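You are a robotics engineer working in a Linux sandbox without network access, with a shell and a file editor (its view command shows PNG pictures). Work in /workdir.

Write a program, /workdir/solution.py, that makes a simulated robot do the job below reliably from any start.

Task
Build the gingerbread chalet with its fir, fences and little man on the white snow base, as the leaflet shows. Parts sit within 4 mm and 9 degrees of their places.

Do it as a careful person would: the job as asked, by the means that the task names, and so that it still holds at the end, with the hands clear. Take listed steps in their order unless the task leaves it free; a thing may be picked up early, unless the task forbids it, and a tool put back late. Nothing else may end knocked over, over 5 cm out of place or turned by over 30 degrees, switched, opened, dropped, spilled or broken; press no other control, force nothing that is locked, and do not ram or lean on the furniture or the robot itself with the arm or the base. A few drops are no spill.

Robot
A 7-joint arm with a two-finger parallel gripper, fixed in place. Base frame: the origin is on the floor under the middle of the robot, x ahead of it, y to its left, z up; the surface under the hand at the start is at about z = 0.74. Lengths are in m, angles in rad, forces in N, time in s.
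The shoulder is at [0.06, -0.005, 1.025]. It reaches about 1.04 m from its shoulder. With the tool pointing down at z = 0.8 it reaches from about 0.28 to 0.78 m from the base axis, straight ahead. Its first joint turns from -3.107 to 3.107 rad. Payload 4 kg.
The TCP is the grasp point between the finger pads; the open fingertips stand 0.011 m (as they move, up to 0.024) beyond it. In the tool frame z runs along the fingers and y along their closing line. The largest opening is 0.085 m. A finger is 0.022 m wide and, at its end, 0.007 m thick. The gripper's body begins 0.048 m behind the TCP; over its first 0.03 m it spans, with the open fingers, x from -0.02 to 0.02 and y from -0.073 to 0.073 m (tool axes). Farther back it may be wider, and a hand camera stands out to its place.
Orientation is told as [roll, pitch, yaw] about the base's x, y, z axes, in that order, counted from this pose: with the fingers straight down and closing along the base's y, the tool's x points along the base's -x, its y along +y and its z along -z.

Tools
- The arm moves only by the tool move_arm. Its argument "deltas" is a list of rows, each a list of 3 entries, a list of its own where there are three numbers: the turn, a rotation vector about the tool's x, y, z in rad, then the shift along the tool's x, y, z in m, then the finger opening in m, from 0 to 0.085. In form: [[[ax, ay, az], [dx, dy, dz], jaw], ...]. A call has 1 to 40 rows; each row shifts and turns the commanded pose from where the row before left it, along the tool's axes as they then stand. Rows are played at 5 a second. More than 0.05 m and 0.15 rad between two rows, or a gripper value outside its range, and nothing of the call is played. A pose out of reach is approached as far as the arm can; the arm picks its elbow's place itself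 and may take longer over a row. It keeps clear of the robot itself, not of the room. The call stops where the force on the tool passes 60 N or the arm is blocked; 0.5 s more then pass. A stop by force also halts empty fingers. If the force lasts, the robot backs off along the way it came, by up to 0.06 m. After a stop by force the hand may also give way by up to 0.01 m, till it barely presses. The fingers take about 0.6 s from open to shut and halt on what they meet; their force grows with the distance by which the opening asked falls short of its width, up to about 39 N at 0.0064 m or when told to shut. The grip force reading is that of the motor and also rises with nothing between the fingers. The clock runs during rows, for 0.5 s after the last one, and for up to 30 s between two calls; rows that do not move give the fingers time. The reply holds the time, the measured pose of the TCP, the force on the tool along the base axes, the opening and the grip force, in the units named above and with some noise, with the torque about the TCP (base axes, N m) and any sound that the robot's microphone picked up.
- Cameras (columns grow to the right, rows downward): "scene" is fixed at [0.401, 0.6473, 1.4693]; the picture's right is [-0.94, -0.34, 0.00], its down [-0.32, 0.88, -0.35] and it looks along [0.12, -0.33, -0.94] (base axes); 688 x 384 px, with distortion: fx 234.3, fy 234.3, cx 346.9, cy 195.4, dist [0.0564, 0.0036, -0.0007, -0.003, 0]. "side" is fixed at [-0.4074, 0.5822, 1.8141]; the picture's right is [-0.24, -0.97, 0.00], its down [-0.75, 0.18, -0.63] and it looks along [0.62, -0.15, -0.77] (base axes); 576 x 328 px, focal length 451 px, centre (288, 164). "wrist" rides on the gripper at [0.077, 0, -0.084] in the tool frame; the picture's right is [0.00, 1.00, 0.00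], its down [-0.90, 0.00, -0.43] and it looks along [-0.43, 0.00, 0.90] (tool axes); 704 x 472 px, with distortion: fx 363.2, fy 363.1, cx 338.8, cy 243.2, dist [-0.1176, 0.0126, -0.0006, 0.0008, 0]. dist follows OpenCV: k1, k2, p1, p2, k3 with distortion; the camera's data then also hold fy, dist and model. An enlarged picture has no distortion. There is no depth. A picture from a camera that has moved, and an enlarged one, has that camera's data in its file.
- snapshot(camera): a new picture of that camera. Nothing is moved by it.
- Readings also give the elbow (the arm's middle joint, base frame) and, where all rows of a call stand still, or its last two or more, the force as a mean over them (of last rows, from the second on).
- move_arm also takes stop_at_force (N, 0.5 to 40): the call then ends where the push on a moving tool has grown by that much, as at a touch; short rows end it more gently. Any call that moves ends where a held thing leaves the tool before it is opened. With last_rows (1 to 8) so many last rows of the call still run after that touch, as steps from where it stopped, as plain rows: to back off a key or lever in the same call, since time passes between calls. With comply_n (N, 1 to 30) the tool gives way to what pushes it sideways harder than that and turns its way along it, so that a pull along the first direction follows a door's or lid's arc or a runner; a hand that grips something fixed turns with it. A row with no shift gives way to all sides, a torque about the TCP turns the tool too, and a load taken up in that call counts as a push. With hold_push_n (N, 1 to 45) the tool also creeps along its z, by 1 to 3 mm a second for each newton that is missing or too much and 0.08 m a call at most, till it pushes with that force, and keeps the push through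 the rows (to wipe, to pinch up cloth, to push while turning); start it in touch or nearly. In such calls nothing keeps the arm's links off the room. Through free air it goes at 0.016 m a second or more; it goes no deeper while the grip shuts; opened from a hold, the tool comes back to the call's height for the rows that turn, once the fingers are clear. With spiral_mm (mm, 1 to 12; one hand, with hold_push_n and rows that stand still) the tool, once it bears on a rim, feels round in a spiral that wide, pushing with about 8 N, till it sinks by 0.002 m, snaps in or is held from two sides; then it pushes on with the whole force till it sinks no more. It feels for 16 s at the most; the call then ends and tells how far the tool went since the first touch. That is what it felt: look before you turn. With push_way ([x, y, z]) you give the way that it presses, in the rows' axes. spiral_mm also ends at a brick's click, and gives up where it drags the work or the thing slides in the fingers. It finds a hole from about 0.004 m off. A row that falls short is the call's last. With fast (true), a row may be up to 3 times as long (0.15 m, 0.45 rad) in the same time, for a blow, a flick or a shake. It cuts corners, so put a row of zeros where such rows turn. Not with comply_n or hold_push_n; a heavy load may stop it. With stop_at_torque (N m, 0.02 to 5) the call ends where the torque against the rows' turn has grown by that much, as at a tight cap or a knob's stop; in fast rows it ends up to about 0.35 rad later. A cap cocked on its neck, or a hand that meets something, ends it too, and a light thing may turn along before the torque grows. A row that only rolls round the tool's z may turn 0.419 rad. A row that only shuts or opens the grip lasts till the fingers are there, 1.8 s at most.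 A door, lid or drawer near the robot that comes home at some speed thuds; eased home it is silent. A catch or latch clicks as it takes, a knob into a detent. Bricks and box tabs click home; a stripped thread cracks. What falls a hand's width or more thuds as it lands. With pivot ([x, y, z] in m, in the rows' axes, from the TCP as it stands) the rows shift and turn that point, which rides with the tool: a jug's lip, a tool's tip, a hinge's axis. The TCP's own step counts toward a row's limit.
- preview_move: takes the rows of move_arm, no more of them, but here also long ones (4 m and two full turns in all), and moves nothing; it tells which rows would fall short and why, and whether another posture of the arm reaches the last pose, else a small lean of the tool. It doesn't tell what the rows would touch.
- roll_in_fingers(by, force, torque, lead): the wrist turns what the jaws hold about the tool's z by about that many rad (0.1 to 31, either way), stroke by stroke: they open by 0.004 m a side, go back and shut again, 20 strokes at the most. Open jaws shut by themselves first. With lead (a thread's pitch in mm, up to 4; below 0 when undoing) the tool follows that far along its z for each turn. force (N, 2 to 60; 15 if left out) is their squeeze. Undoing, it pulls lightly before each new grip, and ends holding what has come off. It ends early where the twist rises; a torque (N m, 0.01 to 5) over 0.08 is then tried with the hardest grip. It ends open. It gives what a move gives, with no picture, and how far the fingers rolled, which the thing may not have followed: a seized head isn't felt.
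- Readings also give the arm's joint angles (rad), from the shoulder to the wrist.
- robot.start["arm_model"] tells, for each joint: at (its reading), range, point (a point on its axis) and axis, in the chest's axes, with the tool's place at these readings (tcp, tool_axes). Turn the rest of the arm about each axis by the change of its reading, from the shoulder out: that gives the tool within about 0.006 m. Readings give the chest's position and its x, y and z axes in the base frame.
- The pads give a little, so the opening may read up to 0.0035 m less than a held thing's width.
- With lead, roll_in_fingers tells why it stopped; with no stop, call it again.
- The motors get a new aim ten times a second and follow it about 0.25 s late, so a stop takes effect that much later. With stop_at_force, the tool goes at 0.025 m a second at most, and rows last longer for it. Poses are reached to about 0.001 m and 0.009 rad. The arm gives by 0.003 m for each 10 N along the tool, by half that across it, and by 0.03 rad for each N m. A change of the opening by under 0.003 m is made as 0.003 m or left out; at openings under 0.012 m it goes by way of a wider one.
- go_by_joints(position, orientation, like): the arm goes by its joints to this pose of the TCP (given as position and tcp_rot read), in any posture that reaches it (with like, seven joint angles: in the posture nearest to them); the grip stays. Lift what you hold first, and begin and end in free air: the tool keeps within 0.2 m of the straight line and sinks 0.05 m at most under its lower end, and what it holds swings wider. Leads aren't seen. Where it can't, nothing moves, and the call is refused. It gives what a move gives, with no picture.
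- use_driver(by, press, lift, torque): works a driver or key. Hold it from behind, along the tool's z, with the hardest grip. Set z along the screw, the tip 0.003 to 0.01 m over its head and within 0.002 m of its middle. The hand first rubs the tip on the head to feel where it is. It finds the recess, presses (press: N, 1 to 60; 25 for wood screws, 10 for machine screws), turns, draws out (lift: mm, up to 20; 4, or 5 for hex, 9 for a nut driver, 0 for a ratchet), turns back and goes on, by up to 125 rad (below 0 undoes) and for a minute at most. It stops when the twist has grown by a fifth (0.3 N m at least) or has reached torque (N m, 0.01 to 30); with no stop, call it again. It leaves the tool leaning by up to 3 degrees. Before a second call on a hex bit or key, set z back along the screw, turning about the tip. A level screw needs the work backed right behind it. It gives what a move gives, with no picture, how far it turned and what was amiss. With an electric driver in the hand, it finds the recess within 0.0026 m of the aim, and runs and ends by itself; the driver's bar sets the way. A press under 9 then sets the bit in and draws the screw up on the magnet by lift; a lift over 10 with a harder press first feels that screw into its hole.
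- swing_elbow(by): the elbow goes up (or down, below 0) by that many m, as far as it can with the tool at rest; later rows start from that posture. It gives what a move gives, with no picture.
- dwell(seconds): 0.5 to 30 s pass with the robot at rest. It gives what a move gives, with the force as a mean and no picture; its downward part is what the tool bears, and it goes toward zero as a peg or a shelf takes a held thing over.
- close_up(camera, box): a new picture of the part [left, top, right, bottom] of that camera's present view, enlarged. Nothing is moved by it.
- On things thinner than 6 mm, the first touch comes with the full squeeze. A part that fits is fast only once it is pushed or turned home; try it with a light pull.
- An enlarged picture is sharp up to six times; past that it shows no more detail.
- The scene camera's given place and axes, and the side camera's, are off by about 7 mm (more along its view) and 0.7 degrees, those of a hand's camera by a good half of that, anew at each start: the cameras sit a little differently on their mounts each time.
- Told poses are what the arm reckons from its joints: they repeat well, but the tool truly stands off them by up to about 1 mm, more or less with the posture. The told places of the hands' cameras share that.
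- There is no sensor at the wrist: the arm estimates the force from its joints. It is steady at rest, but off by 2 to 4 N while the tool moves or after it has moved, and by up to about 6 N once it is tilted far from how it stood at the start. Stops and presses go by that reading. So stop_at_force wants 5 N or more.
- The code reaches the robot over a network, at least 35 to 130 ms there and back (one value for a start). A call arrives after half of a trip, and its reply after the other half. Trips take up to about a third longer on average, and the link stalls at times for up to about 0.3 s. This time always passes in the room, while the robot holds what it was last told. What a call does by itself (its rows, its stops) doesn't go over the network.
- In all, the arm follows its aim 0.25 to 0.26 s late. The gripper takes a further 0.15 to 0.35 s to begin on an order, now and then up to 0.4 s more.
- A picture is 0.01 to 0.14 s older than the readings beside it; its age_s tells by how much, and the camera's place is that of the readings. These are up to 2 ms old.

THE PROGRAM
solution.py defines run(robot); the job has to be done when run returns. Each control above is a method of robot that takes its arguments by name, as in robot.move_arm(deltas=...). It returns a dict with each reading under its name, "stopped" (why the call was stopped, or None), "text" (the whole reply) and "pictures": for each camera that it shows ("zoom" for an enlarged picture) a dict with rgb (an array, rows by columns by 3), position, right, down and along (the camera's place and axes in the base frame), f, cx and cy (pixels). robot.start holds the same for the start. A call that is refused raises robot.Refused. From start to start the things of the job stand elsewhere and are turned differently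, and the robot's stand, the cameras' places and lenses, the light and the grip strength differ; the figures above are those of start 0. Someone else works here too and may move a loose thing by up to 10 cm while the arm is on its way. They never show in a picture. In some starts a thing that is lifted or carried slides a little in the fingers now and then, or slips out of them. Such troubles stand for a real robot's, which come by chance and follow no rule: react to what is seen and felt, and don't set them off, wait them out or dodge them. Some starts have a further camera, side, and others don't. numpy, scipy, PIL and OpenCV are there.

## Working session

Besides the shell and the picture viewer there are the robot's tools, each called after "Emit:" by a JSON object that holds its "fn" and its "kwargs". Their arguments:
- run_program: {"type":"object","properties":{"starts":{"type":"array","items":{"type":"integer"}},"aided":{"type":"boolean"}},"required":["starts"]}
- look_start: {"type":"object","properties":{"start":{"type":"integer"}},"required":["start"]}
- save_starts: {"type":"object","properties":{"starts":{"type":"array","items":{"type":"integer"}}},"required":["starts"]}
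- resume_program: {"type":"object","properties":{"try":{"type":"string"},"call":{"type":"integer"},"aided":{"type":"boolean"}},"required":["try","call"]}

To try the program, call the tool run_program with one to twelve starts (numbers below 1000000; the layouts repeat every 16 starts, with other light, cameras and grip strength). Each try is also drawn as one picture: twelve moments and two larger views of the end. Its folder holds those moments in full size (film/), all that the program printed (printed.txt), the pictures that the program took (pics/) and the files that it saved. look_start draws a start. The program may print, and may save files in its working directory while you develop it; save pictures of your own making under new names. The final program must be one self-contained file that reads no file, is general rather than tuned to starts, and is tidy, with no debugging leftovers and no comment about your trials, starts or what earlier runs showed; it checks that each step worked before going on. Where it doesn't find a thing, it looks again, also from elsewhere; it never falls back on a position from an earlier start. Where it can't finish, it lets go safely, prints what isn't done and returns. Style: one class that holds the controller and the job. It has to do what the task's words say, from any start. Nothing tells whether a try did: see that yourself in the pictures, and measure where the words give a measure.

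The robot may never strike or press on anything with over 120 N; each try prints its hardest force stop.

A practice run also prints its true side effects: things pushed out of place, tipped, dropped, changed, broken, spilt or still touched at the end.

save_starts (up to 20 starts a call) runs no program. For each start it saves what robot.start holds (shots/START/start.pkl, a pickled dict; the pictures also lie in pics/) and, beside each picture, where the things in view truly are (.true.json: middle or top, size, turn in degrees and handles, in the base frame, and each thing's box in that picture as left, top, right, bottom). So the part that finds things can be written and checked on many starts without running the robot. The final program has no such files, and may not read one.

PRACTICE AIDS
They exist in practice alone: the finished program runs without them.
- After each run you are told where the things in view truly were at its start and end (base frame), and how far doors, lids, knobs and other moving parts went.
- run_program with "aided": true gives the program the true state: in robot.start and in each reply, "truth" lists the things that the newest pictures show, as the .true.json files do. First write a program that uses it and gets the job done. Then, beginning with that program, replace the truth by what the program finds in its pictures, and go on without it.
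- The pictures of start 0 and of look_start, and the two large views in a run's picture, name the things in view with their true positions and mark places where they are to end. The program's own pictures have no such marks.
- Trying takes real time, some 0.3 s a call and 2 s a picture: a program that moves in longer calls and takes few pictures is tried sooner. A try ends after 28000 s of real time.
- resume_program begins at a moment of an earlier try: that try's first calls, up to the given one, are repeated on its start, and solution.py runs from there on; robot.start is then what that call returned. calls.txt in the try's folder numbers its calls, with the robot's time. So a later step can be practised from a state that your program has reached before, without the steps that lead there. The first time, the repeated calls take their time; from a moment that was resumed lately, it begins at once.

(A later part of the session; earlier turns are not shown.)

View /workdir/v/g1.png

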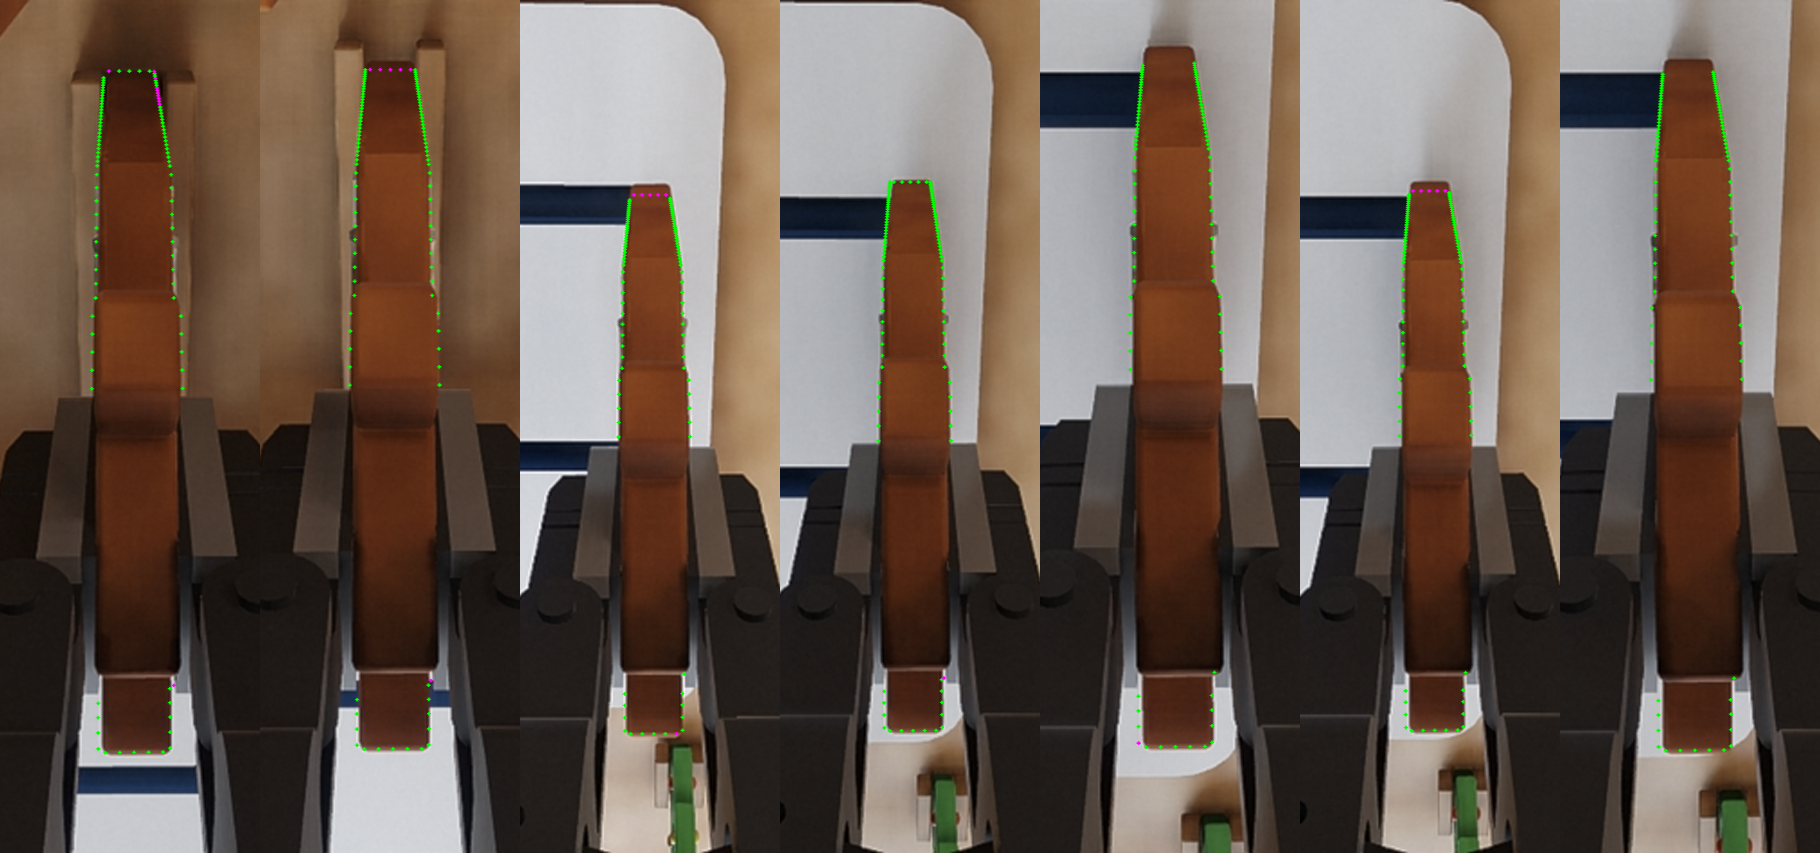

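```bash
cd /workdir && wc -l src/*.py && cat src/a_geo.py
```

```text
  346 src/a_geo.py
  417 src/b_cls.py
  275 src/c_job.py
   87 src/dev.py
    7 src/exp1.py
 1132 total
"""Builds the gingerbread chalet on the snow base.

Every thing is modelled as a prism. The prisms' outlines are fitted to the edges in the wrist
camera's pictures, and the same prisms keep the hand clear of what stands around.
Lengths are in mm, angles in rad, and poses are 4 x 4 matrices.
"""
from functools import lru_cache
from itertools import product
from types import SimpleNamespace as Record

import cv2
import numpy as np
from scipy.ndimage import gaussian_filter1d
from scipy.optimize import least_squares
from scipy.spatial.transform import Rotation


# ---------------------------------------------------------------------------------- geometry

def pose(at=(0, 0, 0), turn=(0, 0, 0)):
    """The pose with this origin and this rotation vector."""
    result = np.eye(4)
    result[:3, :3] = cv2.Rodrigues(np.array(turn, float))[0]
    result[:3, 3] = at
    return result


def frame(x, y, z, at=(0, 0, 0)):
    """The pose with these axes and this origin."""
    result = np.eye(4)
    result[:3] = np.column_stack([x, y, z, at])
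    return result


def inverse(a):
    return frame(*a[:3, :3], at=-a[:3, 3] @ a[:3, :3])


def carry(a, points):
    return np.asarray(points) @ a[:3, :3].T + a[:3, 3]


def shifted(a, by):
    return pose(by) @ a


def difference(a, b):
    """The shift and the turn that lead from pose a to pose b, in a's axes."""
    step = inverse(a) @ b
    return np.r_[step[:3, 3], Rotation.from_matrix(step[:3, :3]).as_rotvec()]


def between(a, b, share):
    step = difference(a, b) * share
    return a @ pose(step[:3], step[3:])


def unit(v):
    return v / (np.linalg.norm(v, axis=-1, keepdims=True) + 1e-12)


def dot(a, b):
    return (a * b).sum(-1)


def rectangle(width, height, x=0.0, y=0.0):
    return [(x + i * width / 2, y + j * height / 2) for i, j in ((-1, -1), (1, -1), (1, 1), (-1, 1))]


def arc(x, y, radius, first, last, count):
    angles = np.radians(np.linspace(first, last, count))
    return [(x + radius * np.cos(a), y + radius * np.sin(a)) for a in angles]


def mirrored(half):
    """A whole outline from its right half."""
    return list(half) + [(-x, y) for x, y in half[::-1] if x > 1e-6]


def prism(loops, low, high, bevel=0.0, spacing=2.0):
    """An outline in x and y (the first loop, less the others), drawn out along z.

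    It holds samples of its edges, each with its direction and the normals of its two faces.
    """
    loops = [np.array(loop, float) for loop in loops]
    starts, ends, samples = [], [], []
    for k, loop in enumerate(loops):
        depth = sum(cv2.pointPolygonTest(np.float32(other), tuple(loop[0]), False) > 0
                    for j, other in enumerate(loops) if j != k)
        if (cv2.contourArea(np.float32(loop), True) > 0) == bool(depth % 2):
            loop = loop[::-1]
        starts.append(loop)
        ends.append(np.roll(loop, -1, 0))
        sides = np.c_[ends[-1] - loop, np.zeros(len(loop))]
        normals = unit(np.cross(sides, (0, 0, 1)))
        for corner, side, normal, before in zip(loop, sides, normals, np.roll(normals, 1, 0)):
            edges = [((*corner, z), side, (0, 0, cap)) for z, cap in ((low, -1), (high, 1))]
            if np.cross(before, normal)[2] > 0:
                edges.append(((*corner, low), np.array([0, 0, high - low]), before))
            for start, along, other in edges:
                count = max(1, round(np.linalg.norm(along) / spacing))
                share = (np.arange(count)[:, None] + 0.5) / count
                facts = np.r_[unit(along), normal, other, k > 0 and other[2] == 1]
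                samples.append(np.c_[start + share * along, np.tile(facts, (count, 1))])
    starts, samples = np.vstack(starts), np.vstack(samples)
    corners = np.vstack([np.c_[starts, np.full(len(starts), z)] for z in (low, high)])
    return Record(loops=loops, starts=starts, sides=np.vstack(ends) - starts, bevel=bevel,
                  low=corners.min(0), high=corners.max(0), corners=corners,
                  points=samples[:, :3], along=samples[:, 3:6], faces=(samples[:, 6:9], samples[:, 9:12]),
                  hole_rim=samples[:, 12] > 0, cloud=np.vstack([samples[:, :3], corners]))


def covers(shape, points):
    """Which of the points lie within the prism's outline."""
    offset = points[:, None, :2] - shape.starts
    crossing = (offset[..., 1] < 0) != (offset[..., 1] < shape.sides[:, 1])
    left = offset[..., 0] * shape.sides[:, 1] < offset[..., 1] * shape.sides[:, 0]
    return (crossing & (left == (shape.sides[:, 1] > 0))).sum(1) % 2 == 1


def nearest(shape, points, limit):
    """The least distance of the points from the prism (below 0 inside), up to the limit."""
    points = points[((points > shape.low - limit) & (points < shape.high + limit)).all(1)]
    if not len(points):
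        return limit
    offset = points[:, None, :2] - shape.starts
    share = np.clip(dot(offset, shape.sides) / dot(shape.sides, shape.sides), 0, 1)
    across = np.linalg.norm(offset - share[..., None] * shape.sides, axis=2).min(1)
    across[covers(shape, points)] *= -1
    along = np.maximum(shape.low[2] - points[:, 2], points[:, 2] - shape.high[2])
    outside = np.hypot(np.maximum(across, 0), np.maximum(along, 0))
    return min(limit, (outside + np.minimum(np.maximum(across, along), 0)).min())


def clearance(movers, others, limit=12.0):
    """The least distance between two groups of bodies, up to the limit."""
    for bodies, targets in ((movers, others), (others, movers)):
        cloud = np.vstack([carry(body.pose, body.shape.cloud) for body in bodies])
        corners = np.vstack([carry(body.pose, body.shape.corners) for body in targets])
        cloud = cloud[((cloud > corners.min(0) - limit) & (cloud < corners.max(0) + limit)).all(1)]
        for body in targets:
            limit = nearest(body.shape, carry(inverse(body.pose), cloud), limit)
            if limit <= 0:
                return limit
    return limit


def first_hits(bodies, eye, rays):
    """For each ray from the eye, the number of the first body that it meets (or -1), and how far off."""
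    which, distance = np.full(len(rays), -1), np.full(len(rays), np.inf)
    for k, body in enumerate(bodies):
        shape, origin = body.shape, carry(inverse(body.pose), eye)
        local = rays @ body.pose[:3, :3] + 1e-9
        bounds = np.stack([(shape.low - origin) / local, (shape.high - origin) / local])
        enter, leave = bounds.min(0), bounds.max(0)
        near = np.flatnonzero((enter.max(1) < leave.min(1)) & (leave.min(1) > 0))
        if not len(near):
            continue
        way, enter, leave = local[near], enter[near, 2], leave[near, 2]
        offset = shape.starts - origin[:2]
        slant = way[:, :1] * shape.sides[:, 1] - way[:, 1:2] * shape.sides[:, 0] + 1e-12
        far = (offset[:, 0] * shape.sides[:, 1] - offset[:, 1] * shape.sides[:, 0]) / slant
        share = (offset[:, 0] * way[:, 1:2] - offset[:, 1] * way[:, :1]) / slant
        met = (share >= 0) & (share <= 1) & (far > np.maximum(enter, 0)[:, None]) & (far < leave[:, None])
        far = np.where(met, far, np.inf).min(1)
        far = np.where((enter > 0) & covers(shape, origin + enter[:, None] * way), enter, far)
        nearer = far < distance[near]
        which[near[nearer]], distance[near[nearer]] = k, far[nearer]
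    return which, distance


def project(view, points):
    """Pixel coordinates of points in a camera's view."""
    local = carry(inverse(view.pose), points)
    flat = local[..., :2] / np.maximum(local[..., 2:], 1.0)
    radius = np.minimum(dot(flat, flat), 4.0)[..., None]
    return view.centre + view.focal * flat * (1 + view.bend[0] * radius + view.bend[1] * radius ** 2)


def in_picture(view, pixels, margin=1):
    return ((pixels >= margin) & (pixels <= view.size - 1 - margin)).all(-1)


def sample(image, pixels):
    return cv2.remap(image, pixels.astype(np.float32), None, cv2.INTER_LINEAR, borderMode=cv2.BORDER_REPLICATE)


# ----------------------------------------------------------------------------------- the kit
# A flat part's own axes: x across it, y up from the middle of its foot, z out of its front.
# The base's and the board's axes: z up from the middle of the top, the front towards -y.

UP = np.array([0.0, 0.0, 1.0])
UPRIGHT = pose(turn=(np.pi / 2, 0, 0))
ABOUT_FACE = pose(turn=(0, np.pi, 0))
TABLE_HEIGHT, BOARD_THICKNESS, BASE_THICKNESS, SLOT_DEPTH, RAIL_HEIGHT = 740.0, 12.0, 26.0, 12.0, 8.0
GABLE_HEIGHT, ROOF_WIDTH, CANDY_RADIUS = 107.0, 78.0, 6.5

COLOURS = dict(ginger=(175, 90, 40), man=(190, 110, 40), board=(205, 150, 92), rail=(190, 135, 85),
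               cream=(215, 190, 140), green=(70, 125, 45), chocolate=(65, 32, 18), candy=(215, 130, 115),
               snow=(225, 205, 190), slot=(35, 50, 70), marble=(215, 195, 175))

FIR_SIDE = [(15, 0), (15, 16), (30.6, 16), (19, 37), (25.5, 37), (14.1, 58), (19.6, 58)]
PICKETS = [corner for x in (21, 7) for corner in
           ((x + 5.4, 30.3), (x + 5.4, 35.8), (x, 41.3), (x - 5.4, 35.8), (x - 5.4, 30.3))]
OUTLINES = dict(
    gable=[mirrored([(45, 0), (45, 62), (30, 77), (35.3, 82), (36.8, 87), (29.3, 94), (24.6, 92.6),
                     (19.4, 87.6), (0, GABLE_HEIGHT)])],
    wall=[rectangle(68, 58, y=29)],
    door=[mirrored([(14, 0)] + arc(0, 40, 14, 0, 90, 7))],
    roof=[rectangle(116, ROOF_WIDTH, y=39), rectangle(13, 19, -40, 43), rectangle(13, 19, 40, 43)],
    lower_fir=[mirrored(FIR_SIDE + [(10.2, 76), (4.4, 76), (4.4, 43)])],
    upper_fir=[mirrored([(4.4, 44), (4.4, 0)] + FIR_SIDE + [(0, 94)])],
    fence=[mirrored([(28, 0), (28, 30.3)] + PICKETS)],
    man=[mirrored([(15, 0), (15, 16), (17, 19), (9.6, 37.7), (10.3, 42.2), (21, 39.3), (24, 42.4), (23, 47)]
                  + arc(0, 60.5, 10.3, -56, 90, 7))],
)
SHAPES = {kind: prism(loops, -half, half, bevel=0.85) for kind, loops in OUTLINES.items()
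          for half in [5 if kind in ("gable", "wall") else 4]}
SHAPES["candy"] = prism([arc(0, 0, CANDY_RADIUS, 0, 337.5, 16)], -55, 55, spacing=4)

CROSS = [(78 + x, 35 + y) for x, y in mirrored([(4.4, -15.4), (4.4, -4.4), (15.4, -4.4), (15.4, 4.4),
                                                (4.4, 4.4), (4.4, 15.4)])]
BASE_RIM = [corner for k, (x, y) in enumerate(((1, 1), (-1, 1), (-1, -1), (1, -1)))
            for corner in arc(100 * x, 70 * y, 20, 90 * k, 90 * k + 90, 5)]
BASE = prism([BASE_RIM, rectangle(90.8, 90.8, -30, 30), rectangle(69.2, 69.2, -30, 30), CROSS,
              rectangle(28.8, 8.8, -30, -23.5), rectangle(56.8, 8.8, -78, -70), rectangle(56.8, 8.8, 18, -70),
              rectangle(30.8, 8.8, 78, -50)], -BASE_THICKNESS, 0, bevel=1.0)
SLOT_FLOOR = prism([rectangle(220, 156)], -SLOT_DEPTH, -0.3, spacing=30)
BOARD = prism([rectangle(780, 300)], -BOARD_THICKNESS, 0, bevel=1.0, spacing=8)
TABLE = prism([rectangle(3000, 3000)], TABLE_HEIGHT - 50, TABLE_HEIGHT, spacing=3000)
LEAFLET_ROOM = prism([[(152, -12), (700, -12), (700, 268), (264, 268)]], -400, 330, spacing=10)
SIDEWAYS = frame((0, 1, 0), (0, 0, 1), (1, 0, 0))


def in_slot(x, y, heading=0.0):
    return pose((x, y, -SLOT_DEPTH), (0, 0, heading)) @ UPRIGHT


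def on_slope(heading):
    ridge = pose((-30, 30, GABLE_HEIGHT - SLOT_DEPTH), (0, 0, heading))
    return ridge @ pose(turn=(np.pi / 4, 0, 0)) @ pose((0, -ROOF_WIDTH - 1, 4))


ON_RIDGE = pose((-30, 30, GABLE_HEIGHT - SLOT_DEPTH + 11)) @ UPRIGHT

# The leaflet's steps: the kind of part, its colour, its stands on the board, its places on the base.
STEPS = (
    ("gable", "ginger", ((-200, 40), (-200, 95)), (in_slot(-30, 70), in_slot(-30, -10))),
    ("wall", "ginger", ((-200, -15), (-200, -70)), (in_slot(-70, 30, -np.pi / 2), in_slot(10, 30, np.pi / 2))),
    ("door", "chocolate", ((300, 70),), (in_slot(-30, -23.5),)),
    ("roof", "ginger", ((-320, 20), (-320, 80)), (on_slope(-np.pi / 2), on_slope(np.pi / 2))),
    ("candy", "candy", ((-320, -50),), (ON_RIDGE,)),
    ("lower_fir", "green", ((185, 40),), (in_slot(78, 35),)),
    ("upper_fir", "green", ((185, 95),), (in_slot(78, 35, np.pi / 2),)),
    ("fence", "cream", ((300, -40), (300, 15)), (in_slot(-78, -70), in_slot(18, -70))),
    ("man", "man", ((185, -45),), (in_slot(78, -50),)),
)
TWO_FACED = ("gable", "wall", "candy", "lower_fir", "upper_fir")

# Grips by the faces: a cost, the spot (x, y) between the pads, how far past it the fingertips may reach.
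FACE_GRIPS = dict(
    gable=((0, (0, 80), (18, 12)),),
    wall=((0, (0, 44), (16, 10)),),
    roof=((0, (0, 66), (12,)),),
    lower_fir=((0, (0, 54), (16, 10, 4)),),
    upper_fir=((0, (0, 84), (5, 3)), (0.3, (-18, 50), (12, 4)), (0.3, (18, 50), (12, 4))),
    fence=((0, (0, 30), (10, 7, 4)),),
    man=((0, (0, 48), (14, 8)),),
)
# Grips by the side edges: a cost, the spot (y, z), the width there, how far past it the fingertips may reach.
EDGE_GRIPS = dict(
    door=((0, (34, 4), 28, (10, 6, 3)), (0.2, (34, 7), 28, (10, 6, 3))),
    fence=((0.3, (29, 0), 56, (9, 6, 3)),),
)
BACK_OFF, HOVER, TAKING_ROOM, LEAVING_ROOM = 55.0, 20.0, 14.0, 9.0


def gate(height, corner=(0, 0, 0), tilt=0.0, lean=0.0, wall=1, faces=(1, -1), beside=0.0):
    """A tight spot on a part's way down, met at this height over its seat, and passed with one corner ahead.

    The part is tilted in its plane and leant out of it, so that the corner dips in with room to spare; it is then
    drawn against the walls and set upright. The end wall lies outward of the corner (wall 1) or inward (-1).
    The part may lean towards the given faces, and is kept beside its line by the given distance.
    """
    return Record(height=height, corner=np.array(corner, float), tilt=tilt, lean=lean, wall=wall, faces=faces,
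                  beside=beside)


GATES = dict(
    gable=[gate(SLOT_DEPTH, (45, 0, 5), 0.04, 0.26)],
    wall=[gate(88), gate(72), gate(SLOT_DEPTH, (0, 0, 5), lean=0.26)],
    door=[gate(SLOT_DEPTH, (14, 0, 4), 0.12, 0.3, faces=(1,))],
    roof=[gate(9)],
    candy=[],
    lower_fir=[gate(SLOT_DEPTH, (15, 0, 4), 0.11, 0.3)],
    upper_fir=[gate(76, (4.4, 0, 0), 0.28, wall=-1, beside=3), gate(32, (0, 44, 4), lean=0.28),
               gate(SLOT_DEPTH, (15, 0, 0), 0.06)],
    fence=[gate(SLOT_DEPTH, (28, 0, 4), 0.06, 0.3)],
    man=[gate(SLOT_DEPTH, (15, 0, 4), 0.11, 0.3)],
)


# ---------------------------------------------------------------------------------- the hand

TOOL_DOWN = np.diag([-1.0, 1.0, -1.0])
WIDEST, PAD_LENGTH, PAD_WIDTH = 85.0, 37.5, 22.0
LENGTHWISE = frame((1, 0, 0), (0, 0, 1), (0, -1, 0))
HAND_BODY = (
    (prism([mirrored([(20, -48), (40, -80), (40, -93)])], -20, 20, spacing=4), SIDEWAYS),
    (prism([arc(0, 0, 40, 0, 330, 12)], -250, -92, spacing=8), np.eye(4)),
    (prism([arc(0, 0, 52, 0, 315, 8)], -360, -250, spacing=12), np.eye(4)),
    (prism([[(35, -128), (35, -115), (62, -100), (58, -90), (88, -76), (100, -104)]], -15, 15, spacing=4),
     LENGTHWISE),
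    (prism([rectangle(47, 100, x=58.5)], -172, -132, spacing=6), np.eye(4)),
    (prism([rectangle(23, 32, x=-43.5)], -126, -80, spacing=4), np.eye(4)),
)


def fingertip(gap):
    """How far the fingertips stand beyond the TCP at this opening."""
    return np.sqrt(57.1 ** 2 - (gap / 2 - 4.9) ** 2) - 32


@lru_cache(maxsize=None)
def finger_shapes(gap):
    """The pads, the fingers' backs and their linkages at this opening, with their poses in the tool's axes."""
    half, tip, shut = gap / 2, fingertip(gap), 1 - gap / WIDEST
    out, back = 62 - 7 * shut, -88 + 26 * shut
    pad = prism([mirrored([(7.5, tip), (11, tip - 3.5), (11, tip - PAD_LENGTH)])], half, half + 7)
    finger = prism([[(half + 7, tip - 6), (half + 13, tip - 10), (half + 14, tip - 38), (half + 7, tip - 38)]], -8, 8)
    linkage = prism([[(half + 1.5, tip - 39), (half + 14, tip - 37), (half + 30, tip - 43), (half + 34, tip - 52),
                      (out + 8, back), (out, back - 9), (8, -90), (8, -72)]], -20, 20, spacing=3)
    return [(shape, pose(turn=(0, 0, turn)) @ axes) for turn in (0, np.pi)
            for shape, axes in ((pad, LENGTHWISE), (finger, SIDEWAYS), (linkage, SIDEWAYS))]


def solid(shape, where, colour=None):
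    return Record(shape=shape, pose=where, colour=colour)


def hand(tool, gap, whole=True):
    """The hand's bodies at this pose and opening; only the fingers and the palm unless whole."""
    shapes = finger_shapes(int(round(gap))) + list(HAND_BODY if whole else HAND_BODY[:1])
    return [solid(shape, tool @ where) for shape, where in shapes]
```

```bash
cd /workdir && cat src/b_cls.py
```

```text
# ----------------------------------------------------------------------------------- the job

class ChaletBuilder:
    """Looks, plans and moves: takes the parts from their stands and builds the chalet."""

    def __init__(self, robot):
        self.robot = robot
        self.read(robot.start)
        self.aim, self.jaw = self.tool, min(self.gap, WIDEST)
        self.wrist = self.view_of(robot.start["pictures"]["wrist"])
        self.mount = inverse(self.tool) @ self.wrist.pose
        model, chest = robot.start["arm_model"], 1000 * np.array(robot.start["chest position"])
        self.arm = Record(rest=np.array(model["at"]), limits=np.array(model["range"]),
                          points=1000 * np.array(model["point"]) + chest, axes=unit(np.array(model["axis"])),
                          tool=frame(*model["tool_axes"], at=1000 * np.array(model["tcp"]) + chest))
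        self.table = solid(TABLE, np.eye(4), "marble")
        self.board = self.base = self.held = None
        self.adrift = True
        self.rails, self.parts = [], []
        self.random = np.random.default_rng(0)

    # ------------------------------------------------------------------------------ the arm

    def read(self, reply):
        turn = Rotation.from_euler("xyz", reply["tcp_rot"]).as_matrix() @ TOOL_DOWN
        self.tool = frame(*turn.T, at=1000 * np.array(reply["position"]))
        self.gap, self.squeeze = 1000 * reply["finger_gap"], reply["finger_force"]
        self.joints = np.array(reply["joint angles"])
        self.force = np.array(reply["ft_force"])
        self.stopped = reply.get("stopped")

    def chain(self, joints):
        """The tool's pose and each joint's point and axis at these joint angles."""
        arm, total, points, axes = self.arm, np.eye(4), [], []
        for point, axis, angle in zip(arm.points, arm.axes, joints - arm.rest):
            points.append(carry(total, point))
            axes.append(total[:3, :3] @ axis)
            step = pose(turn=axis * angle)
            step[:3, 3] = point - step[:3, :3] @ point
            total = total @ step
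        return total @ arm.tool, np.array(points), np.array(axes)

    def posture(self, tool):
        """Joint angles, elbow up, that reach this pose with some room to spare, or None."""
        wrist = tool[:3, 3] - 310 * tool[:3, 2] - self.arm.points[1]
        if np.linalg.norm(wrist) > 733:
            return None
        bearing, heading = np.arctan2(wrist[1], wrist[0]), np.arctan2(-tool[0, 1], tool[1, 1])
        joints = np.array([bearing, 0.6, 0, 1.3, 0, 1.2, (heading - bearing) % (2 * np.pi) - np.pi])
        free = [0, 1, 3, 4, 5, 6]
        for _ in range(30):
            now, points, axes = self.chain(joints)
            error = np.r_[tool[:3, 3] - now[:3, 3], 300 * now[:3, :3] @ difference(now, tool)[3:]]
            if np.linalg.norm(error) < 0.3:
                joints[6] = (joints[6] + np.pi) % (2 * np.pi) - np.pi
                room = np.minimum(joints - self.arm.limits[:, 0], self.arm.limits[:, 1] - joints)
                return joints if room.min() > 0.08 and joints[5] > 0.15 else None
            slope = np.r_[np.cross(axes, now[:3, 3] - points).T, 300 * axes.T][:, free]
            step = slope.T @ np.linalg.solve(slope @ slope.T + 10 * np.eye(6), error)
            joints[free] += step * min(1, 0.5 / abs(step).max())
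        return None

    def follow(self, path, jaw=None, step=35.0, rest=0, **options):
        """Moves through the poses in straight lines. Tells whether it got to the end without a stop."""
        self.jaw = self.jaw if jaw is None else min(jaw, WIDEST)
        rows = []
        for target in path:
            start, whole = self.aim, difference(self.aim, target)
            count = int(max(np.linalg.norm(whole[:3]) / step, np.linalg.norm(whole[3:]) / 0.13)) + 1
            for k in range(count):
                ahead = between(start, target, (k + 1) / count)
                change, self.aim = difference(self.aim, ahead), ahead
                rows.append([change[3:].tolist(), (change[:3] / 1000).tolist(), self.jaw / 1000])
        rows += [[[0, 0, 0], [0, 0, 0], self.jaw / 1000]] * rest
        for first in range(0, len(rows), 40):
            self.read(self.robot.move_arm(deltas=rows[first:first + 40], **options))
            if self.stopped:
                break
        miss = difference(self.aim, self.tool)
        arrived = not self.stopped and np.linalg.norm(miss[:3]) < 4 and np.linalg.norm(miss[3:]) < 0.03
        if not arrived:
            self.aim, self.adrift = self.tool, True
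        return arrived

    def set_jaw(self, jaw):
        self.follow([], jaw, rest=1)

    def settle(self, target, within):
        """Goes to a pose, and corrects the aim where the tool reads farther off than allowed."""
        arrived = self.follow([target], step=8)
        for _ in range(4):
            miss = target[:3, 3] - self.tool[:3, 3]
            if not arrived or np.abs(miss).max() <= within:
                break
            arrived = self.follow([shifted(self.aim, 0.8 * miss)])
        return arrived

    def load(self, tool, gap=None):
        """The bodies that move with the tool at this pose."""
        bodies = hand(tool, self.gap if gap is None else gap)
        if self.held:
            bodies.append(solid(self.held.shape, tool @ inverse(self.held.grip)))
        return bodies

    def aloft(self, tool, height):
        """The pose over this one at which all of the load is above the height, drawn in till it is in reach."""
        lowest = min(carry(body.pose, body.shape.corners)[:, 2].min() for body in self.load(tool, 0))
        tool = shifted(tool, UP * max(0.0, height - lowest))
        inward = unit((self.arm.points[1] - tool[:3, 3]) * (1, 1, 0))
        for pull in range(0, 120, 10):
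            joints = self.posture(shifted(tool, inward * pull))
            if joints is not None:
                return shifted(tool, inward * pull), joints
        return tool, None

    def travel(self, target, jaw=None):
        """Goes to a pose over the top of all things. Tells whether it got there."""
        things = self.obstacles()
        near = difference(self.aim, target)
        if np.linalg.norm(near[:3]) < 150 and np.linalg.norm(near[3:]) < 0.4 and not self.adrift:
            gaps = (self.gap, self.gap if jaw is None else jaw)
            if all(clearance(self.load(between(self.aim, target, share), gap), things) > 8
                   for share in np.linspace(0.1, 1, 7) for gap in gaps):
                return self.follow([target], jaw)
        top = max([TABLE_HEIGHT + 120] + [carry(part.pose, part.shape.corners)[:, 2].max()
                                           for part in self.parts if part is not self.held])
        for extra in (25, 50, 80, 120, 170):
            (start, first), (end, last) = self.aloft(self.aim, top + extra), self.aloft(target, top + extra)
            if last is None:
                return False
            first = self.joints if first is None else first
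            count = int(np.abs(last - first).max() / 0.12) + 2
            arch = [self.chain(first + (last - first) * k / count)[0] for k in range(1, count)]
            if all(clearance(self.load(tool), things, 20) >= 15 for tool in arch[::2]):
                break
        if not self.follow([start], step=25):
            return False
        if self.adrift:
            self.straighten(start, first)
        if not self.follow(arch + [end], jaw):
            return False
        return self.follow([target], step=25, stop_at_force=25)

    def straighten(self, tool, joints):
        """Takes up the posture that the plans count on; the aim is then known exactly again."""
        angles = Rotation.from_matrix(tool[:3, :3] @ TOOL_DOWN).as_euler("xyz")
        try:
            self.read(self.robot.go_by_joints(position=(tool[:3, 3] / 1000).tolist(), orientation=angles.tolist(),
                                              like=joints.tolist()))
        except self.robot.Refused:
            return
        self.aim, self.adrift = (self.tool, True) if self.stopped else (tool, False)

    def withdraw(self):
        """Takes the open hand well above everything."""
        self.follow([self.aloft(self.aim, TABLE_HEIGHT + 280)[0]], step=25)
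        self.set_jaw(WIDEST)

    # ---------------------------------------------------------------------------- the scene

    def scene(self):
        """All bodies that a camera may see, as far as they are known."""
        bodies = [self.table] + [body for body in (self.board, self.base) if body] + self.rails
        if self.base:
            bodies.append(solid(SLOT_FLOOR, self.base.pose, "slot"))
        return bodies + [part for part in self.parts if not part.lost]

    def obstacles(self, without=None):
        bodies = [body for body in self.scene() if body is not without and body is not self.held]
        return bodies + ([solid(LEAFLET_ROOM, self.board.pose @ SIDEWAYS)] if self.board else [])

    def relocate(self, body, where):
        """Gives a body a new pose; the parts built on the base go with it."""
        if body is self.base:
            motion = where @ inverse(body.pose)
            for part in self.parts:
                if part.place is not None:
                    part.pose = motion @ part.pose
        body.pose = where

    def lay_out(self):
        """Expects each part in its stand on the board."""
        self.rails, self.parts = [], []
        for kind, colour, stands, _ in STEPS:
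            shape = SHAPES[kind]
            for x, y in stands:
                stand = self.board.pose @ pose((x, y, 0))
                if kind == "candy":
                    cradle = prism([rectangle(10, 24)], 0, 12, spacing=5)
                    self.rails += [solid(cradle, stand @ pose((side, 0, 0)), "rail") for side in (-35, 35)]
                    stand = stand @ pose((0, 0, 14.5), (0, 0, np.pi / 2))
                else:
                    foot = 2 * shape.corners[shape.corners[:, 1] < 1, 0].max()
                    rail = prism([rectangle(min(foot, 104), 8)], 0, RAIL_HEIGHT, spacing=5)
                    self.rails += [solid(rail, stand @ pose((0, side * (shape.high[2] + 4.5), 0)), "rail")
                                   for side in (-1, 1)]
                self.parts.append(Record(kind=kind, shape=shape, colour=colour, stand=stand @ UPRIGHT,
                                         pose=stand @ UPRIGHT, grip=None, place=None, lost=False))

    # -------------------------------------------------------------------------------- seeing

    @staticmethod
    def view_of(picture, where=None):
        if where is None:
            where = frame(picture["right"], picture["down"], picture["along"], 1000 * np.array(picture["position"]))
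            where[:3, :3] = Rotation.from_matrix(where[:3, :3]).as_matrix()
        rgb = np.asarray(picture["rgb"], np.float32)
        return Record(pose=where, focal=picture["f"], centre=np.array([picture["cx"], picture["cy"]]) - 0.5,
                      bend=picture.get("dist", (0, 0)), size=np.array(rgb.shape[1::-1]), hand=[],
                      tone=np.log(cv2.GaussianBlur(rgb, (0, 0), 0.7) + 12))

    def look(self, points=None):
        """A picture from the wrist camera, enlarged to these points."""
        self.wrist.pose = self.tool @ self.mount
        low, high = np.zeros(2), self.wrist.size - 1.0
        if points is not None:
            pixels = project(self.wrist, points)
            half = np.maximum(np.ptp(np.clip(pixels, low, high), axis=0) / 2 + 10, high / 10)
            middle = (np.clip(pixels, low, high).min(0) + np.clip(pixels, low, high).max(0)) / 2
            low, high = np.maximum(middle - half, low), np.minimum(middle + half, high)
        reply = self.robot.close_up(camera="wrist", box=[int(v) for v in (*low, *high)])
        view = self.view_of(reply["pictures"]["zoom"], self.wrist.pose)
        view.tool, view.hand = self.tool, hand(self.tool, self.gap, whole=False)
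        return view

    def edges(self, body, view, reach):
        """The points of a body's outline that a view shows, and how well the picture's edges beside each suit it."""
        shape, turn, eye = body.shape, body.pose[:3, :3], view.pose[:3, 3]
        points = carry(body.pose, shape.points)
        rays = unit(points - eye)
        side, cap = (normals @ turn.T for normals in shape.faces)
        outline = np.where(shape.hole_rim, dot(cap, rays) < 0, dot(side, rays) * dot(cap, rays) < 0)
        along = shape.along @ turn.T
        outward = np.cross(along, rays)
        keep = outline & in_picture(view, project(view, points), 6) & (np.linalg.norm(outward, axis=1) > 0.2)
        points, along, outward, side, cap = points[keep], along[keep], unit(outward[keep]), side[keep], cap[keep]
        rim = shape.hole_rim[keep]
        outward[dot(outward, side + cap * ~rim[:, None]) < 0] *= -1
        depth = np.linalg.norm(points - eye, axis=1)

        bodies = [body] + [other for other in self.scene() if other is not body] + view.hand
        probes = np.vstack([points + outward * by for by in (-0.8, 0.05, 1.0)])
        which, far = (found.reshape(3, -1) for found in first_hits(bodies, eye, unit(probes - eye)))
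        tones = np.log(np.array([COLOURS[other.colour or body.colour] for other in bodies], float) + 12)
        contrast = tones[0] - tones[which[2]]
        weights = contrast - 0.93 * contrast.mean(1, keepdims=True)
        keep = (which[0] == 0) & (which[2] > 0) & (far[1:] > depth - 1).all(0) & (dot(weights, contrast) > 0.02)
        if not keep.any():
            return None
        weights = weights[keep] / dot(weights, contrast)[keep, None]
        inset = shape.bevel * ~rim * np.minimum(abs(dot(outward, side)), abs(dot(outward, cap)))
        points, along, outward = (points - outward * inset[:, None])[keep], along[keep], outward[keep]

        pixel = np.median(depth[keep]) / view.focal
        blur = max(1.2 * pixel, reach / 14, 0.12)
        offsets = np.linspace(-reach - 3 * blur, reach + 3 * blur, 121)
        line = points[:, None] + offsets[:, None] * outward[:, None]
        tone = sum(sample(view.tone, project(view, line + by * along[:, None])) for by in (-0.6, 0, 0.6)) / 3
        width = blur / (offsets[1] - offsets[0])
        strength = -2.9 * width * gaussian_filter1d(dot(tone, weights[:, None]), width, axis=1, order=1)
        return Record(points=points, outward=outward, strength=strength, span=np.full(len(points), offsets[-1]),
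                      blur=np.full(len(points), blur))

    def fit(self, body, views, spread, reach, pivot=(0, 0, 0)):
        """Moves a body till its outline lies on the views' edges; gives the share of the outline that does.

        The spread tells how far off it may be along and about its own axes, the reach how far its edges may be.
        """
        spread, expected, support = np.maximum(spread, 1e-5), body.pose @ pose(pivot), 0.0
        for stage, span in enumerate([reach] + [span for span in (4.0, 2.0, 1.2) if span < reach]):
            found = [edges for edges in (self.edges(body, view, span) for view in views) if edges]
            if sum(len(edges.points) for edges in found) < 8:
                return 0.0
            edges = Record(**{name: np.concatenate([vars(e)[name] for e in found]) for name in vars(found[0])})
            axes, rows = body.pose @ pose(pivot), np.arange(len(edges.points))
            outward = edges.outward @ axes[:3, :3]
            slope = np.c_[outward, np.cross(carry(inverse(axes), edges.points), outward)]
            offsets = np.linspace(-1, 1, 121) * edges.span[:, None]
            strength, drift, step = edges.strength, difference(expected, axes), np.zeros(6)
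            if stage == 0:
                guesses = self.random.normal(size=(4000, 6)) * self.random.uniform(0.2, 1.3, (4000, 1))
                columns = np.rint(60 + 60 * (guesses * spread) @ slope.T / edges.span).astype(int)
                merit = gaussian_filter1d(np.clip(strength, 0, 0.8), 2.0, axis=1)[rows, np.clip(columns, 0, 120)]
                step = spread * guesses[np.argmax(merit.mean(1) - 0.002 * dot(guesses, guesses))]
            before, after = np.roll(strength, 1, 1), np.roll(strength, -1, 1)
            peaks = (strength > 0.25) & (strength >= before) & (strength > after)
            bend = np.where(peaks, 2 * strength - before - after, 1.0)
            offsets = offsets + peaks * (after - before) / (2 * bend) * edges.span[:, None] / 60
            for slack in np.geomspace(span / 4, max(span / 10, 0.15), 6):
                slack = np.maximum(slack, 0.7 * edges.blur)[:, None]
                miss = offsets - (slope @ step)[:, None]
                merit = peaks * np.minimum(strength / 0.6, 1) * np.exp(-0.5 * (miss / slack) ** 2)
                best = merit.argmax(1)
                weighted = slope.T * merit[rows, best] / (2 * slack[:, 0]) ** 2
                step = np.linalg.solve(weighted @ slope + np.diag(spread ** -2.0),
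                                       weighted @ offsets[rows, best] - drift / spread ** 2)
            self.relocate(body, axes @ pose(step[:3], step[3:]) @ inverse(pose(pivot)))
            miss = abs(offsets - (slope @ step)[:, None])
            support = (peaks & (miss < np.maximum(0.45, 1.2 * edges.blur)[:, None])).any(1).mean()
        return support

    @staticmethod
    def from_above(view, image, height, corner, size, cell):
        """An image of a view as a map of the level plane at this height, and where the map is in the view."""
        x, y = np.meshgrid(corner[0] + cell * np.arange(size[0]), corner[1] + cell * np.arange(size[1]))
        points = np.dstack([x, y, np.full(x.shape, height)])
        pixels = project(view, points)
        return sample(image, pixels), in_picture(view, pixels) & (carry(inverse(view.pose), points)[..., 2] > 50)

    @staticmethod
    def match(chart, corner, cell, layers, headings):
        """The best place and heading on a map for a pattern of weighted outlines: (merit, x, y, heading)."""
        radius = int(max(np.hypot(*np.vstack(loops).T).max() for loops, _ in layers) / cell) + 2
        best = (-np.inf,)
        for heading in headings:
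            pattern = np.zeros((2 * radius + 1,) * 2, np.float32)
            for loops, weight in layers:
                mask = np.zeros(pattern.shape, np.uint8)
                turned = [np.array(loop) @ pose(turn=(0, 0, heading))[:2, :2].T for loop in loops]
                cv2.fillPoly(mask, [np.int32(16 * (loop / cell + radius)) for loop in turned], 255, cv2.LINE_AA, 4)
                pattern += weight * (mask / mask.sum(dtype=np.float32))
            merit = cv2.filter2D(np.float32(chart), -1, pattern, borderType=cv2.BORDER_CONSTANT)
            _, top, _, (column, row) = cv2.minMaxLoc(merit)
            best = max(best, (top, corner[0] + cell * column, corner[1] + cell * row, heading))
        return best

    def spot_base(self, view):
        """Where a view shows the base's pattern of dark slots in white: (merit, pose)."""
        corner, cell, height = (100, -700), 4.0, TABLE_HEIGHT + BOARD_THICKNESS + BASE_THICKNESS
        tone, seen = self.from_above(view, view.tone, height, corner, (225, 375), cell)
        red = tone[..., 0]
        around = cv2.morphologyEx(red, cv2.MORPH_CLOSE, np.ones((7, 7), np.uint8))
        chart = np.clip(around - red, 0, 1) * seen
        merit, x, y, heading = self.match(chart, corner, cell, ((BASE.loops[1:], 1), (BASE.loops, -2)),
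                                          np.radians(np.arange(0, 360, 4)))
        return merit, pose((x, y, height), (0, 0, heading))

    def spot_board(self, views):
        """Where the views show the tan board round the base, its back away from the robot."""
        corner, cell, total, count = self.base.pose[:2, 3] - 600, 4.0, 0, 1e-6
        height = self.base.pose[2, 3] - BASE_THICKNESS
        for view in views:
            tan = view.tone[..., 0] - view.tone[..., 2]
            white = np.median(sample(tan, project(view, carry(self.base.pose, SLOT_FLOOR.points))[None]))
            chart, seen = self.from_above(view, np.clip((tan - white) / 0.15 - 1.5, -1, 1), height,
                                          corner, (300, 300), cell)
            total, count = total + chart * seen, count + seen
        rims = [rectangle(780 + grow, 300 + grow) for grow in (-60, 0, 50)]
        _, x, y, heading = self.match(total / count, corner, cell, ((rims[:2], 1), (rims[1:], -1)),
                                      np.radians(np.arange(0, 180, 1.0)))
        if np.dot((x, y), (-np.sin(heading), np.cos(heading))) < 0:
            heading += np.pi
        return pose((x, y, height), (0, 0, heading))

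    def vantage(self, point, distance, heading=0.0, lean=0.0):
        """A free tool pose from which the camera looks at a point, or None.

        The heading counts from the camera's being on the hand's far side, the lean from looking straight down.
        """
        bearing = np.arctan2(point[1], point[0])
        for turn, further in product((0, 0.4, -0.4, 0.8, -0.8, 1.3, -1.3), (0, 50)):
            camera = pose(point, (0, 0, bearing + heading + turn + np.pi / 2)) @ pose(turn=(np.pi + lean, 0, 0))
            tool = camera @ pose((0, 0, -distance - further), (0, 0, np.pi)) @ inverse(self.mount)
            if self.posture(tool) is not None and clearance(self.load(tool, WIDEST), self.obstacles(), 20) >= 20:
                return tool
        return None

    def look_at(self, point, distance, heading=0.0, lean=0.0, points=None):
        """Goes to where the camera sees a point and takes a picture; None where it can't get there."""
        tool = self.vantage(point, distance, heading, lean)
        if tool is None or not self.travel(tool, None if self.held else WIDEST):
            return None
        return self.look(points)

    def survey(self):
        """Finds the base and the board, and how the wrist camera sits on its mount."""
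        views = [self.view_of(picture) for picture in self.robot.start["pictures"].values()]
        self.withdraw()
        for _, where in sorted((self.spot_base(view) for view in views), key=lambda found: -found[0]):
            self.base = solid(BASE, where, "snow")
            view = self.look_at(where[:3, 3], 420)
            if view:
                merit, self.base.pose = self.spot_base(view)
                if self.fit(self.base, [view], (5, 5, 4, 0.004, 0.004, 0.04), 14) > 0.5:
                    break
        else:
            return False
        self.board = solid(BOARD, self.spot_board([view] + views[:1]), "board")
        self.lay_out()
        self.calibrate()
        self.board.pose[2, 3] = self.base.pose[2, 3] - BASE_THICKNESS
        views = [self.look_at(carry(self.board.pose, (x, -10, 0)), 340) for x in (250, -250)]
        if self.fit(self.board, [view for view in views if view], (8, 8, 0.3, 0, 0, 0.02), 25) < 0.4:
            return False
        self.lay_out()
        return True

    def calibrate(self):
        """Sees the base from several sides and finds the camera's mount that makes the views agree."""
        sights = []
        for heading, lean in ((-1.5, -0.1), (-1.5, 0.55), (0, 0.55), (0, -0.1), (1.5, -0.1), (1.5, 0.55)):
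            view = self.look_at(self.base.pose[:3, 3], 235, heading, lean, carry(self.base.pose, BASE.corners))
            if view and self.fit(self.base, [view], (5, 5, 4, 0.01, 0.01, 0.015), 16) > 0.5:
                sights.append((view.tool, inverse(view.pose) @ self.base.pose))
        mount, base = self.mount, self.base.pose
        heading = np.arctan2(base[1, 0], base[0, 0])

        def poses(x):
            return mount @ pose(x[:3], x[3:6] / 200), pose(base[:3, 3] + x[6:9], (0, 0, heading + x[9] / 200))

        def misses(x):
            trial, where = poses(x)
            return np.concatenate([difference(where, tool @ trial @ seen) * (1, 1, 1, 150, 150, 150)
                                   for tool, seen in sights] + [x[:3] / 12, x[3:6] / 5, x[6:] / 100])

        self.mount, self.base.pose = poses(least_squares(misses, np.zeros(10), loss="soft_l1", f_scale=0.6).x)
```

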